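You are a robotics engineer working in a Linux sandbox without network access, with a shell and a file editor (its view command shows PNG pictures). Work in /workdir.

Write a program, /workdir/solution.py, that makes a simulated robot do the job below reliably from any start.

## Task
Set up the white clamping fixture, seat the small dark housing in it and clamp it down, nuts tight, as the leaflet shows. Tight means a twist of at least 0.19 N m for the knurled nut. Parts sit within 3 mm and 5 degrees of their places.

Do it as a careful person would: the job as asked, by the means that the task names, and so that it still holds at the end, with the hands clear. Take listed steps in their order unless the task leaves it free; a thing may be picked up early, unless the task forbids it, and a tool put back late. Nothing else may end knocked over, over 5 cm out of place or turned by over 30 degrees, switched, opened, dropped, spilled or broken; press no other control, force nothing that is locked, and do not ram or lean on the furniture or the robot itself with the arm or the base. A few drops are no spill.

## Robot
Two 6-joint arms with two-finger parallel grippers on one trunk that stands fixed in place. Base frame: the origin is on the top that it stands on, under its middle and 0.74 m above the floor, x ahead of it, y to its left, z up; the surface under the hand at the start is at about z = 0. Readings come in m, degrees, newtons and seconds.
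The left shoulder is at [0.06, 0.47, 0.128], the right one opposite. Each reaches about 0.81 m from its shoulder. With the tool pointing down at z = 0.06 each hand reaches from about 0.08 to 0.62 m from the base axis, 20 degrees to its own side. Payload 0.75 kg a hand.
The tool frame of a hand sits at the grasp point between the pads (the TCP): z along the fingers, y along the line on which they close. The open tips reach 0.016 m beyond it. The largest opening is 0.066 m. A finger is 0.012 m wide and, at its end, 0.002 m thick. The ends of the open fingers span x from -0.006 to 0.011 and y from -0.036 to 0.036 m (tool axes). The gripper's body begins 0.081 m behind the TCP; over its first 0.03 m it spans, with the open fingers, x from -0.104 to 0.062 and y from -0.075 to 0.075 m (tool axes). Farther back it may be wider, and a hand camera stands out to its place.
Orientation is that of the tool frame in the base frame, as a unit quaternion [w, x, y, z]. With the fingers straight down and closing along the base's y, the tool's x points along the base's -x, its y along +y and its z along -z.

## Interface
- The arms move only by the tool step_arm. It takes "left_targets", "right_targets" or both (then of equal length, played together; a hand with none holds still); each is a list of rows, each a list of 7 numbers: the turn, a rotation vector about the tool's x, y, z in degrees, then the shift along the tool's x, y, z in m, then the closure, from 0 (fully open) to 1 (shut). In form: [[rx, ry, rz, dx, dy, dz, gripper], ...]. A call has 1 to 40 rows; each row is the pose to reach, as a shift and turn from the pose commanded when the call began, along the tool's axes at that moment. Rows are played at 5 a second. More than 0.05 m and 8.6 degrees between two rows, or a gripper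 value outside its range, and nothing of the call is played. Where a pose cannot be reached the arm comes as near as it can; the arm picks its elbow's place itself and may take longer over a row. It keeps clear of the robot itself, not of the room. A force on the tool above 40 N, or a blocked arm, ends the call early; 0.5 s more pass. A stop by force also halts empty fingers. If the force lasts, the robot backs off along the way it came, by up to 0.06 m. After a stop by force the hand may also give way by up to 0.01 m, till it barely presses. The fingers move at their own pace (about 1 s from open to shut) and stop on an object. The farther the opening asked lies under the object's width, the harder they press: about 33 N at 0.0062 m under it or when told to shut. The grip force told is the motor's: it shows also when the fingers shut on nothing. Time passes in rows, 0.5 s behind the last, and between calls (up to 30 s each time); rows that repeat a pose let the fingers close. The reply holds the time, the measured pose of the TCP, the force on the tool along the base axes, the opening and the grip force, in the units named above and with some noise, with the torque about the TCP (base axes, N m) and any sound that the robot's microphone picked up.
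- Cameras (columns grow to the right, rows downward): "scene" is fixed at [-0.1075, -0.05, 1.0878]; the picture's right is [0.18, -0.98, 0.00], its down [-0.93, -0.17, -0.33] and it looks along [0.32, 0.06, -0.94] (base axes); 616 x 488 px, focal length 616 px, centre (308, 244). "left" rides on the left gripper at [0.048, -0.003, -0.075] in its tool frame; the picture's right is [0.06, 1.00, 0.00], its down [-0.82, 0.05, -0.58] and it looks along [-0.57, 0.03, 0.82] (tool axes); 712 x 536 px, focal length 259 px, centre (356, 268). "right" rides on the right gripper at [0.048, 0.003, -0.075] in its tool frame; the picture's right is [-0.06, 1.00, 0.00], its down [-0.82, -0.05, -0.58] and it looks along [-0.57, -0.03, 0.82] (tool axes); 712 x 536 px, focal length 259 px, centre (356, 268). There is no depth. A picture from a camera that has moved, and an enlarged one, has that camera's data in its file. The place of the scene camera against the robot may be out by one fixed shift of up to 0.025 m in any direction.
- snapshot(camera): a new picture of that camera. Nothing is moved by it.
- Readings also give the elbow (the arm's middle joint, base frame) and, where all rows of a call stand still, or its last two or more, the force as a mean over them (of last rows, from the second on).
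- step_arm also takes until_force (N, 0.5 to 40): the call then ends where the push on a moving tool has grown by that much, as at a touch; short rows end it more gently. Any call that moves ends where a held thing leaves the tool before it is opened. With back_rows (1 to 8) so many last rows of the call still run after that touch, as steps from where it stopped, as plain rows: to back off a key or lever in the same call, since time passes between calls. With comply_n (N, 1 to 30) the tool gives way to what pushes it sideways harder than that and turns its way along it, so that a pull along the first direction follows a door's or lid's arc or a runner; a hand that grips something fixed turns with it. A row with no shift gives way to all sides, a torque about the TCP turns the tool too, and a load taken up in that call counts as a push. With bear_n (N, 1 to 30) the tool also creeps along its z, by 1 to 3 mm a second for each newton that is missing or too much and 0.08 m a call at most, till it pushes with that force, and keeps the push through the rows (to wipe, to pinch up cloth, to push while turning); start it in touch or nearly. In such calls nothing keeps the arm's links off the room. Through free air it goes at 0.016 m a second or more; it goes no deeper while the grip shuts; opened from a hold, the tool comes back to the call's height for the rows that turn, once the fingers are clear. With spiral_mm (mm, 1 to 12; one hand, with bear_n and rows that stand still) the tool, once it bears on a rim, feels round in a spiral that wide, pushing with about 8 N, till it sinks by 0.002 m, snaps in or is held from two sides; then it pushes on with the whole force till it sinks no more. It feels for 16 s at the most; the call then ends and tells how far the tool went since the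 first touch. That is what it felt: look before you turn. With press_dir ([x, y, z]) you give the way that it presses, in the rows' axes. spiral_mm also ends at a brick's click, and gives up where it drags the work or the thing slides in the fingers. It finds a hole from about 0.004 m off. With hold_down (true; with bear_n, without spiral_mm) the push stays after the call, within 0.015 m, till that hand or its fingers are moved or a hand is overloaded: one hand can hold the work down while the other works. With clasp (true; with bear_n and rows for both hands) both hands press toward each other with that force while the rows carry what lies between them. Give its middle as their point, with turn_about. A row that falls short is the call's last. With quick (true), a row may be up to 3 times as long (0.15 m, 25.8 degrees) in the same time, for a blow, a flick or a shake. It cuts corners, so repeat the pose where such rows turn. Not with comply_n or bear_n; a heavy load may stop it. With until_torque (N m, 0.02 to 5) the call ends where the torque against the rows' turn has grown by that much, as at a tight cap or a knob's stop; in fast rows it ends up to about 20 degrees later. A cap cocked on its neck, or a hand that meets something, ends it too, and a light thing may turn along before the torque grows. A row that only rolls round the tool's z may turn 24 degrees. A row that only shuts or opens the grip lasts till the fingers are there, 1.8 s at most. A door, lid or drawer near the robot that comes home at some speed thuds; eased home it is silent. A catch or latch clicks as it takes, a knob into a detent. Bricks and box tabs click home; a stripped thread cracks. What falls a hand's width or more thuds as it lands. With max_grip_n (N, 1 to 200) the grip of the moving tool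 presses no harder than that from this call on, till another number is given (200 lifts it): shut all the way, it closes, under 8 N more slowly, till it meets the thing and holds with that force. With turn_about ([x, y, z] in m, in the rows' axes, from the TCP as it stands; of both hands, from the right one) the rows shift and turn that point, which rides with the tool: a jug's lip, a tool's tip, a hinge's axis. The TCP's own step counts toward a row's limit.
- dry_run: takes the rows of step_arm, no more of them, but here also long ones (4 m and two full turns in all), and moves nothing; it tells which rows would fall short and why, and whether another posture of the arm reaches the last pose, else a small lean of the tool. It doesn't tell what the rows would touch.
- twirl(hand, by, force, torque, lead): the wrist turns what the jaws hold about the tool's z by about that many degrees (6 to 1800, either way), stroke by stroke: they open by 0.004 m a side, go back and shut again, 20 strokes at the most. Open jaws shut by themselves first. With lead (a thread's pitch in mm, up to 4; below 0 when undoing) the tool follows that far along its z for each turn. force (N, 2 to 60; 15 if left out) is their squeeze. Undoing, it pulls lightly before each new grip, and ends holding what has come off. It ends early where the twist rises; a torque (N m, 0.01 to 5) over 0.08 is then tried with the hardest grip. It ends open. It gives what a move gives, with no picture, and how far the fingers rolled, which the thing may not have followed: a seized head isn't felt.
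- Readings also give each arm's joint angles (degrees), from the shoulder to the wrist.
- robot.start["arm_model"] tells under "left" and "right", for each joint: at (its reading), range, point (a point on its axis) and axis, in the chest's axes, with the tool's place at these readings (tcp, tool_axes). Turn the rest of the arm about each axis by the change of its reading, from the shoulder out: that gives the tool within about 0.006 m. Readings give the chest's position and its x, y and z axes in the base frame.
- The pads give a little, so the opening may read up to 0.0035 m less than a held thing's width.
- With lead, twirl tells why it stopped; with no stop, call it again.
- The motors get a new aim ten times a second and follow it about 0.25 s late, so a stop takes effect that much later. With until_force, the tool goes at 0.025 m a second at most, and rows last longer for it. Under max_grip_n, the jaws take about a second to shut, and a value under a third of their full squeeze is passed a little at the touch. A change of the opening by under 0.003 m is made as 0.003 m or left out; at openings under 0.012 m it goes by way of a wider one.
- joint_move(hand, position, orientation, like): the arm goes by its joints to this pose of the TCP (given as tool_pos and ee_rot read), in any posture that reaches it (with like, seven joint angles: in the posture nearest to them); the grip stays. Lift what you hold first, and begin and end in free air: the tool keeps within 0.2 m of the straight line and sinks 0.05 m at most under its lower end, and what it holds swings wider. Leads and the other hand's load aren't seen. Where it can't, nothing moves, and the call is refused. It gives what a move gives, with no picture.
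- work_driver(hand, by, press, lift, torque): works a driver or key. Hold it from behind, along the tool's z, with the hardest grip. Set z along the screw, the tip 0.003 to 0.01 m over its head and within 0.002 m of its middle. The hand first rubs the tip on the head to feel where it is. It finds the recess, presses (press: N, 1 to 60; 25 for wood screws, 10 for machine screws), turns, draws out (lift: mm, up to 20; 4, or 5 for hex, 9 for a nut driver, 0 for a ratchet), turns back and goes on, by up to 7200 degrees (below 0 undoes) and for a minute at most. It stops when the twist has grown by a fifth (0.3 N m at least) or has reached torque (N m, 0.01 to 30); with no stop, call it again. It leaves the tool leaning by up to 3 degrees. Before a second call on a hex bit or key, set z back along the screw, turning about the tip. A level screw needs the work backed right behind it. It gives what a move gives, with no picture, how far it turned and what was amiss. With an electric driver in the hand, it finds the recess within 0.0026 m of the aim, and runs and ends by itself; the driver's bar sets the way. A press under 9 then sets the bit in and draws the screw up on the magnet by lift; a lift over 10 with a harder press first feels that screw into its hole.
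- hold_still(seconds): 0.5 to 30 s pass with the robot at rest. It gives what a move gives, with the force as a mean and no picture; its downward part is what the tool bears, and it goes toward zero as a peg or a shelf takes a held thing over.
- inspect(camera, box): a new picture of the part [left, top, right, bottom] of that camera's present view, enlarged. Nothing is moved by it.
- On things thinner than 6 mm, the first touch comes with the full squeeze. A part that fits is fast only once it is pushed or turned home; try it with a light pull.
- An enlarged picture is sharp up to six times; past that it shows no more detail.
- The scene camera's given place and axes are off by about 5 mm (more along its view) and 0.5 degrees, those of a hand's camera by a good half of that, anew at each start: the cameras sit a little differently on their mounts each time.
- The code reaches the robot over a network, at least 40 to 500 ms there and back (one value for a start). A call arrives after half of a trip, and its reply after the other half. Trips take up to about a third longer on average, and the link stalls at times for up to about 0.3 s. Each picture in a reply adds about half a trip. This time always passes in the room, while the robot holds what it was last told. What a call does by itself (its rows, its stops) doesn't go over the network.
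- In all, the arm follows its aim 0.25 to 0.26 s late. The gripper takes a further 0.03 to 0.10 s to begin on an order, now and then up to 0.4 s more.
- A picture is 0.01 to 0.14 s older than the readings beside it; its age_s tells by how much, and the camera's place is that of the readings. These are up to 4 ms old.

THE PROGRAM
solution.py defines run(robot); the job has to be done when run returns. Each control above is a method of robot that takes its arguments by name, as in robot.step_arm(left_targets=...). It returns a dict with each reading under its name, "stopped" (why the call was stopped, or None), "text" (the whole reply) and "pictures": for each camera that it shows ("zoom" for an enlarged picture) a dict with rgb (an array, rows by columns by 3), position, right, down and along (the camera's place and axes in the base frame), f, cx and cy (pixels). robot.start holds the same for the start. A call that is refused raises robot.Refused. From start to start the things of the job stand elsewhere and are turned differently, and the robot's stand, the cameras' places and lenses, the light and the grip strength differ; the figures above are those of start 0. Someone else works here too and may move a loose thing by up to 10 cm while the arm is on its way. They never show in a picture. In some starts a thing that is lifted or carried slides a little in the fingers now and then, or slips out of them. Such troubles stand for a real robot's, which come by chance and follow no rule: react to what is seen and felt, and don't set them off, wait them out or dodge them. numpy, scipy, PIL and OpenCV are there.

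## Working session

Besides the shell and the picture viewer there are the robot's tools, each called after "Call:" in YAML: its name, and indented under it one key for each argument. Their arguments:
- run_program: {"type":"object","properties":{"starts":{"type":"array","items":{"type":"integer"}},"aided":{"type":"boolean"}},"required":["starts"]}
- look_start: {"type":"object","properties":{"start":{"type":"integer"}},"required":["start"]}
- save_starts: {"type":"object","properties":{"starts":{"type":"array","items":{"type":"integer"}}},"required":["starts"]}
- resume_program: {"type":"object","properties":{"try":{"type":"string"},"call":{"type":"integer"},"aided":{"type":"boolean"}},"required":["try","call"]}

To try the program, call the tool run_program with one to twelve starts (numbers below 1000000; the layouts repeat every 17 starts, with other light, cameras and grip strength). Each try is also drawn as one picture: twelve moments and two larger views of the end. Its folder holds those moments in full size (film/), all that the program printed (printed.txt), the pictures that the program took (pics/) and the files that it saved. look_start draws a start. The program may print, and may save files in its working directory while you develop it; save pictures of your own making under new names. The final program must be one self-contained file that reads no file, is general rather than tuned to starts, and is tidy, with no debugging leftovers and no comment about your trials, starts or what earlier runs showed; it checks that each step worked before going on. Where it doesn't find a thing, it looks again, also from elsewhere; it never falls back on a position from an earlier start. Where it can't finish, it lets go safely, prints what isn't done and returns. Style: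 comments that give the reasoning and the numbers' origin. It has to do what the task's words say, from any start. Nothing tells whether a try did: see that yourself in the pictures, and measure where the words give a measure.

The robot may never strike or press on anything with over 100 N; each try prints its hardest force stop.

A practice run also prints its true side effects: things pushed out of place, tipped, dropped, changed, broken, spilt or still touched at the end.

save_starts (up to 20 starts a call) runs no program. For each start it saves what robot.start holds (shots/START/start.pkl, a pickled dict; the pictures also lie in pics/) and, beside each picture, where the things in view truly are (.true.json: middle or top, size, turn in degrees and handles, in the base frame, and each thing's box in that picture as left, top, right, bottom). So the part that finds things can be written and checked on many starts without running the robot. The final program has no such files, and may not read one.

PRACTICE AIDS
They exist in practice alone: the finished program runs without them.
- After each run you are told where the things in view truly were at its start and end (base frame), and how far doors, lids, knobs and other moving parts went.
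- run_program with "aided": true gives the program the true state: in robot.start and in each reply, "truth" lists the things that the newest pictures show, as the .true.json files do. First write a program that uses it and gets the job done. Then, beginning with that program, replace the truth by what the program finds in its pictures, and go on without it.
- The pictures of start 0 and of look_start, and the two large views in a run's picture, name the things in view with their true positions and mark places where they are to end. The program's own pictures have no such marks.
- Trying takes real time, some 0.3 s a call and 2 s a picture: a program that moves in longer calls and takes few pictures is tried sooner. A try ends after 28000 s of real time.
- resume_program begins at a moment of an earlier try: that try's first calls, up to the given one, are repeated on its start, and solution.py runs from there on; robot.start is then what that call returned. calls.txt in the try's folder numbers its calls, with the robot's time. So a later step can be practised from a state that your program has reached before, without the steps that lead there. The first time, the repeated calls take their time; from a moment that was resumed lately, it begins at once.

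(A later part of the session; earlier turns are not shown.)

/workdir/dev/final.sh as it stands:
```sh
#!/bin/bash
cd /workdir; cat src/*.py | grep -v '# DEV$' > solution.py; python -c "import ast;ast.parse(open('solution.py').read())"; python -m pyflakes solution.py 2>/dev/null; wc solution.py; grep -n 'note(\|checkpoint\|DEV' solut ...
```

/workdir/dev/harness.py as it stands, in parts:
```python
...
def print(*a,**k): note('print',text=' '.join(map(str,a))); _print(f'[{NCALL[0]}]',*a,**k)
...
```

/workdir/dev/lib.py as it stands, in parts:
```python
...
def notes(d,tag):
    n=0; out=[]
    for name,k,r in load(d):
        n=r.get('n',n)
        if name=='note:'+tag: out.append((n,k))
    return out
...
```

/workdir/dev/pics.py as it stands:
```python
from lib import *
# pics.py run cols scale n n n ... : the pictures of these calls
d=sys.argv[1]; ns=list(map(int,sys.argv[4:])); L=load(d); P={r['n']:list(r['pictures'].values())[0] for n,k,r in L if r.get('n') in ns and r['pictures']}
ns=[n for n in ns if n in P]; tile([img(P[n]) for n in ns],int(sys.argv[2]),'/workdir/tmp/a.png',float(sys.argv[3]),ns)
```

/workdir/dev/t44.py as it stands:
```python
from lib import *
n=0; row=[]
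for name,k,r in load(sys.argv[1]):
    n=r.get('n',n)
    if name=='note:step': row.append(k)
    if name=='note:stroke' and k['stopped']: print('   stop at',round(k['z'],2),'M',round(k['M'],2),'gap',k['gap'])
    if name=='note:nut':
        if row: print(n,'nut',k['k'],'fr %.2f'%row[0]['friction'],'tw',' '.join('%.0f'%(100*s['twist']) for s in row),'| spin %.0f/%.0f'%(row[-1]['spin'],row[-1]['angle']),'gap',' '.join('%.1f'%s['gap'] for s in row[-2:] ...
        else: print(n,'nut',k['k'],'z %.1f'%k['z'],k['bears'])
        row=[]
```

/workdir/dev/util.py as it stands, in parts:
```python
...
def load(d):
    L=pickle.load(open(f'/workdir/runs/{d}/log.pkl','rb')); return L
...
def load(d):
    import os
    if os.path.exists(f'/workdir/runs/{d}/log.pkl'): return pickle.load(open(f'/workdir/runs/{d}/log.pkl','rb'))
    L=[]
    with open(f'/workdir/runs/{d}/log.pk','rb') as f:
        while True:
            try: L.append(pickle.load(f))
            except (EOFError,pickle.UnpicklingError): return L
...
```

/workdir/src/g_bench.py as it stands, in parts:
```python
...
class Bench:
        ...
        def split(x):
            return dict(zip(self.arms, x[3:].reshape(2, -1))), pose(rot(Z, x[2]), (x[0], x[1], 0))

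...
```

```bash
cd /workdir/dev; python t44.py 039_start82 | cut -c1-170; python pics.py 039_start75 2 0.6 149; cp ../tmp/a.png ../tmp/b.png; python - <<'E'
from lib import *
d='039_start82'
for n,k in notes(d,'stroke'):
    if k['stopped'] or k['z']<161.7: print(n,round(k['z'],2),round(k['M'],2),k['stopped'])
E
```

```text
527 nut 0 z 161.5 False
   stop at 163.27 M -0.04 gap 20.9
568 nut 1 z 163.3 True
618 nut 2 z 161.5 False
661 nut 3 z 161.5 False
671 nut 0 z 160.5 False
679 nut 3 z 160.5 False
713 nut 1 fr 0.05 tw 1 2 1 -3 1 1 2 -0 5 2 5 3 1 3 -1 2 2 -0 1 4 1 -1 3 -2 | spin 96/96 gap 22.8 22.4 yaw [] [] F [-0.5, 0.8, 0.5]
723 nut 2 z 160.5 False
734 nut 0 z 159.5 False
   stop at 160.23 M -0.19 gap 23.2
772 nut 3 fr 0.06 tw -14 -4 2 9 10 11 16 13 10 17 14 17 22 20 20 18 17 24 19 19 26 19 2 | spin 91/92 gap 24.3 24.3 yaw [] [] F [-4.7, -3.5, 2.6]
806 nut 1 fr 0.01 tw 8 14 13 16 18 10 12 12 16 20 13 18 17 19 18 20 24 21 21 20 16 12 | spin 87/88 gap 24.7 24.7 yaw [] [] F [-0.4, 1.3, 3.2]
   stop at 160.44 M -0.26 gap 23.599999999999998
824 nut 2 fr 0.04 tw 10 13 16 17 24 27 30 | spin 26/28 gap 23.6 23.6 yaw [] [] F [-0.6, -0.1, 5.9]
   stop at 159.44 M -0.16 gap 23.599999999999998
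844 nut 0 fr 0.02 tw 6 13 19 24 33 | spin 18/20 gap 23.6 23.9 yaw [] [] F [-0.7, 1.8, 1.4]
856 nut 3 fr 0.00 tw 35 | spin 3/4 gap 24.3 yaw [] [] F [-2.1, -2.9, 0.1]
877 nut 1 fr 0.01 tw 6 13 19 19 19 20 21 21 25 24 25 10 | spin 48/48 gap 24.7 24.3 yaw [] [] F [-1.5, 4.5, 0.1]
890 nut 2 fr 0.03 tw 24 26 27 32 | spin 15/16 gap 23.6 23.9 yaw [] [] F [0.4, -1.1, 3.2]
902 nut 0 fr 0.03 tw 17 23 34 | spin 11/12 gap 23.6 23.6 yaw [] [] F [-2.8, 3.2, -0.3]
912 nut 3 fr 0.05 tw 27 31 | spin 7/8 gap 23.6 23.9 yaw [] [] F [0.1, -1.4, 1.5]
924 nut 1 fr 0.03 tw 22 27 37 | spin 11/12 gap 23.9 24.3 yaw [] [] F [-0.3, -1.2, 5.2]
938 nut 2 fr 0.01 tw 36 | spin 3/4 gap 23.6 yaw [] [] F [2.3, 0.7, 2.3]
523 161.65 0.07 None
525 161.5 0.09 None
566 163.27 -0.04 stopped in row 9 (left hand): 
614 161.65 0.02 None
616 161.5 0.03 None
657 161.65 0.05 None
659 161.5 0.08 None
669 160.5 0.04 None
677 160.5 0.06 None
721 160.5 0.1 None
732 159.5 0.09 None
745 160.23 -0.19 stopped in row 9 (right hand):
813 160.44 -0.26 stopped in row 4 (right hand):
835 159.44 -0.16 stopped in row 4 (left hand): 
```

View /workdir/runs/039_start82/film.png

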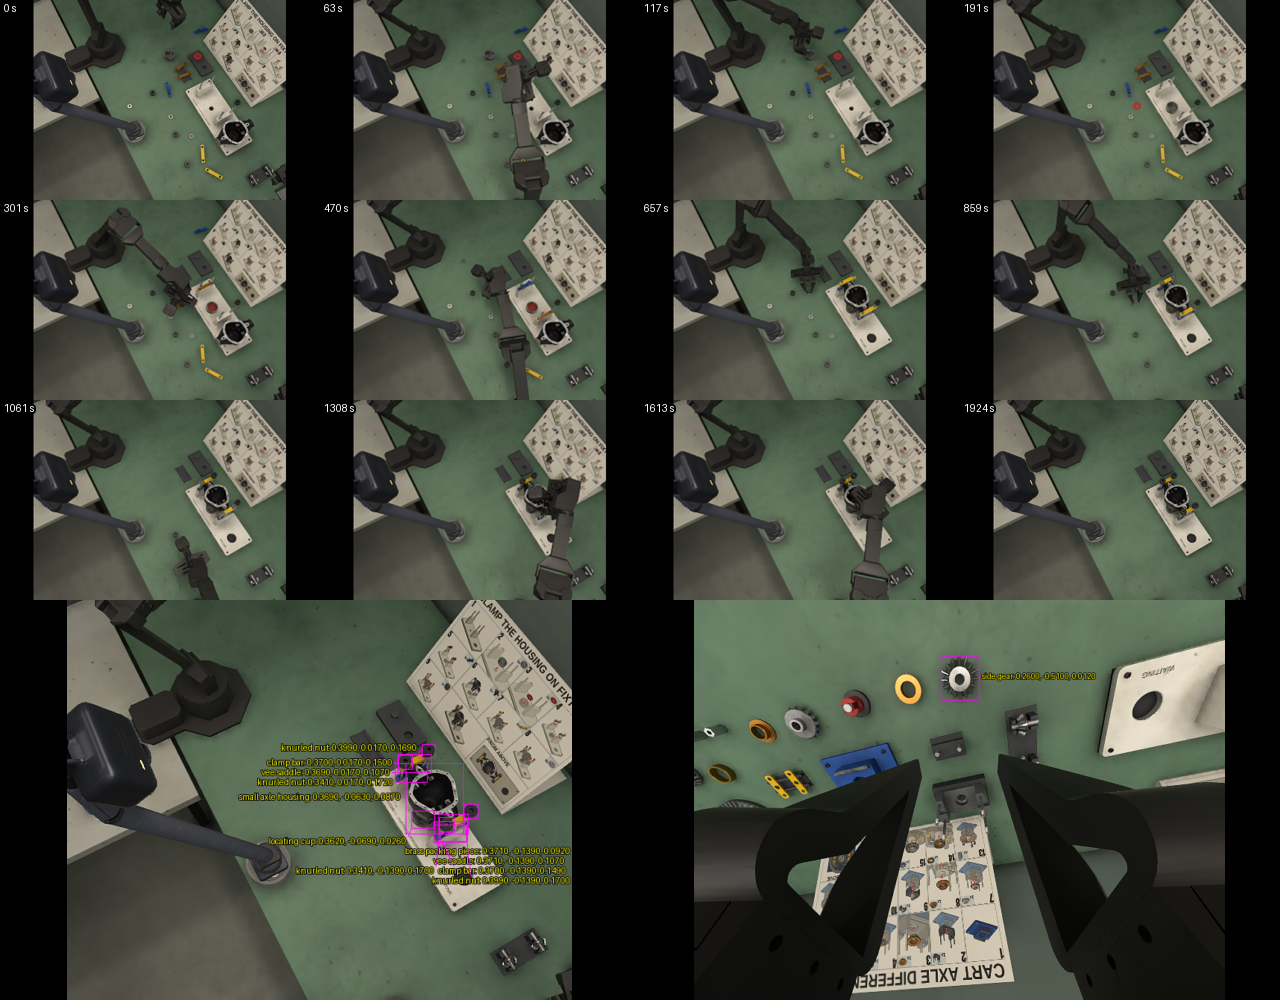

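```bash
cd /workdir/dev; cat > t95.py <<'E'
from lib import *
out=[]; weak=[]
for p in sys.argv[1:]:
    d=p.split('/')[-1]; row=[]; n=0
    for name,k,r in load(d):
        n=r.get('n',n)
        if name=='note:stroke' and k['stopped']: out.append(round(float(k['z']),1))
        if name=='note:step': row.append(k['twist'])
        if name=='note:nut':
            if row and max(row)<0.24: weak.append((d[-2:],n,k['k'],round(float(max(row)),2),round(float(np.mean(row[-8:])),2)))
            row=[]
print(sorted(out)); print(weak)
E
(timeout 100 python t95.py ../runs/039_start7* & timeout 100 python t95.py ../runs/039_start8*; wait); cd ..; dev/final.sh; awk 'length>130{print FILENAME":"FNR": "length}' src/*.py | grep -v xxx | wc -l; grep -nv '# DEV$' src/*.py | awk -F: 'length($0)-length($1)-length($2)-2>130'
```

```text
[159.4, 159.4, 160.2, 160.3, 160.4, 160.4, 160.4, 160.4, 160.4, 160.4, 160.4, 160.4, 160.4, 160.4, 160.4, 160.4, 160.4, 160.4, 160.5, 160.5, 160.6, 160.7, 160.7, 161.4, 161.4, 161.4, 161.4, 163.3]
[('81', 931, 3, 0.21, -0.0), ('82', 713, 1, 0.05, 0.01)]
[160.4, 160.4, 160.4, 160.4, 160.4, 160.4, 160.4, 160.4, 160.4, 160.4, 160.5, 160.5, 160.5, 160.6, 160.6, 161.3, 161.4, 161.4, 161.4, 161.4]
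[]
  2197  15919 120375 solution.py
37
src/c_things.py:15:    return [(lathe([(3.5, PLATE_TOP), (3.5, PLATE_TOP + 3)], bolt, 12), Shape.DARK) for bolt in itertools.product((-58, 58), (-212, 114))]
src/c_things.py:95:CUP = Kind('locating cup', 1, Shape([(lathe([(26.8, 10), (26.8, 28.6)]), Shape.UNSEEN), (lathe([(9.8, 0), (9.8, 10)]), Shape.UNSEEN)],
src/c_things.py:97:PAD = Kind('nose pad', 1, Shape([(lathe([(19.5, 0), (19.5, 3)]), Shape.COLOUR)], [(ring(5.7, 3), Z, Shape.ANY)], 'red'), 39, 0, ROUND, 0.4)
src/c_things.py:104:NUT = Kind('knurled nut', 4, Shape([(lathe([(12.4, 5), (12.4, 18.3), (11.9, 19)]), Shape.ANY), (lathe([(9, 0), (9, 5)]), Shape.UNSEEN)],
src/c_things.py:120:    [(laid(ring(4.4, end), 12.5), np.sign(end) * X, Shape.DARK) for end in (7, -12)] + [(laid(ring(8.7, -12.1), 12.5), -X, Shape.ANY)]),
src/c_things.py:127:INVERTED = {NUT: Kind('nut on its head', 0, Shape([(lathe([(12.4, 0.7), (12.4, 13.5)]), Shape.ANY), (lathe([(8.9, 14), (8.9, 18.8)]), Shape.UNSEEN)],
src/c_things.py:128:                                                  [(ring(8.8, 19), Z, Shape.ANY), (ring(4.6, 18.8), Z, Shape.ANY)]), 25.5, 3, ROUND, 0.62),
src/c_things.py:130:                                                  [(ring(26.6, 19), Z, Shape.ANY), (ring(9.6, 29), Z, Shape.ANY)]), 54, 5, ROUND, 0.6)}
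src/d_arm.py:190:        pieces = np.where(np.diff(aims[:, :5], axis=0).any(1), np.maximum(length(moves[:, :3]) / (8 * DEG), length(moves[:, 3:]) / 0.046),
src/e_room.py:11:            *[face((x, x), (-76, 76), z) for x in (-20, 33) for z in (-88, -102)], *[face((-20, 33), (y, y), -102) for y in (-76, 76)],
src/f_see.py:46:            out = np.maximum(np.abs(x * np.cos(yaw) + y * np.sin(yaw)) - half_x, np.abs(y * np.cos(yaw) - x * np.sin(yaw)) - half_y)
src/f_see.py:119:        score = top.match(top.redraw(np.log(view.smooth.mean(2) + 20)), (1, (radius > 0.041) & (radius < 0.05)), (-1, radius < 0.037))
src/f_see.py:132:    score = top.circles(top.redraw(view.smooth), radii) * top.match(top.redraw(grey), (1, (radius > 0.44 * max(radii)) & (radius < max(radii))))
src/f_see.py:140:    return best_of(fit_shape(kind.shape, view, T, spread, view.pixels_for(sizes, apply(T, kind.height * Z)), expected) for T in guesses)
src/f_see.py:163:        guesses = [shifted(R, view.on_level(pixel, level - (apply(R, kind.shape.corners - middle)[:, 2]).min())[0] - apply(R, middle))
src/f_see.py:228:                middles = view.on_level([np.average(pixels, 0, weights + 1e-9) for weights in (seen, drawn * known)], level + floor)
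src/f_see.py:235:            edges = [fit_shape(LYING_NUT.shape, view, fit.T, [0.01, 0.01, 0.1, 0.002, 0.002, 0.001], view.pixels_for((3, 2, 1.2, 0.8), point)) for fit in fits]
src/g_bench.py:27:        return fixed + [(part.kind.shape, part.T) for part in self.loose + self.placed if part not in without and part.held is None]
src/g_bench.py:83:        for shape, T in [(STAND, pose()), (LEAFLET, self.fixture @ self.leaflet)] + [(part.kind.shape, part.T) for part in self.placed]:
src/g_bench.py:96:        """Of two finds in one place the surer one stays. Brass that glares all over passes for paint, but never paint for brass."""
src/g_bench.py:101:        if all(part.kind is PACKING if {part.kind, other.kind} == set(AMBER) else part.score > other.score for other in self.rivals(part)):
src/h_plan.py:65:        ways = [raised(turned(pose(), rot(X, angle), kind.tips * Z), lift + max(high, (kind.width / 2 + 3 * MM) * abs(np.sin(angle))))
src/h_plan.py:76:    alongs = np.array([0, 1, -1]) * min(0.22 * kind.width, 8 * MM) if kind.round else (0, 0.014, -0.014, 0.026, -0.026) if kind in STRAPS else [0]
src/h_plan.py:77:    offsets = itertools.product((0, 5 * DEG, -5 * DEG) if kind.round else [0], alongs, [0] if kind is HOUSING else (0, 3.5 * MM, -3.5 * MM))
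src/h_plan.py:99:    cost = effort(arm, relief, tools, np.outer(np.linspace(seat.release, seat.hover, 3), Z), min(kind.width + 8 * MM, arm.OPENING))
src/h_plan.py:170:    from_any, from_tall = (cv2.distanceTransform((later.maps[0] <= level).astype(np.uint8), cv2.DIST_L2, 5)[tuple(later.cells(spots).T)]
src/h_plan.py:202:        cost = cost + np.where(under.any(1), np.inf, 0) + extra + effort(arm, relief, there, (0, 0.03 * Z, -0.03 * there[..., :3, 2]), arm.gap + LET_GO)
src/i_job.py:313:            if height() < seat.inside and (kind is PAD or not self.look_at_load(arm) or not self.tipped(part, (T @ held)[2, 3] + seat.entry)):
src/i_job.py:340:        """Whether the hand sees a part at this pose on the fixture. The fixture, seen from the same spot, refines the calibration."""
src/i_job.py:474:        self.checked(arm, arm.follow(arm.straight(pose(axes(above) @ rot(Z, arm.joints()[5] - arm.solve(above)[5]), place(above))), 0.015, free=False))
```

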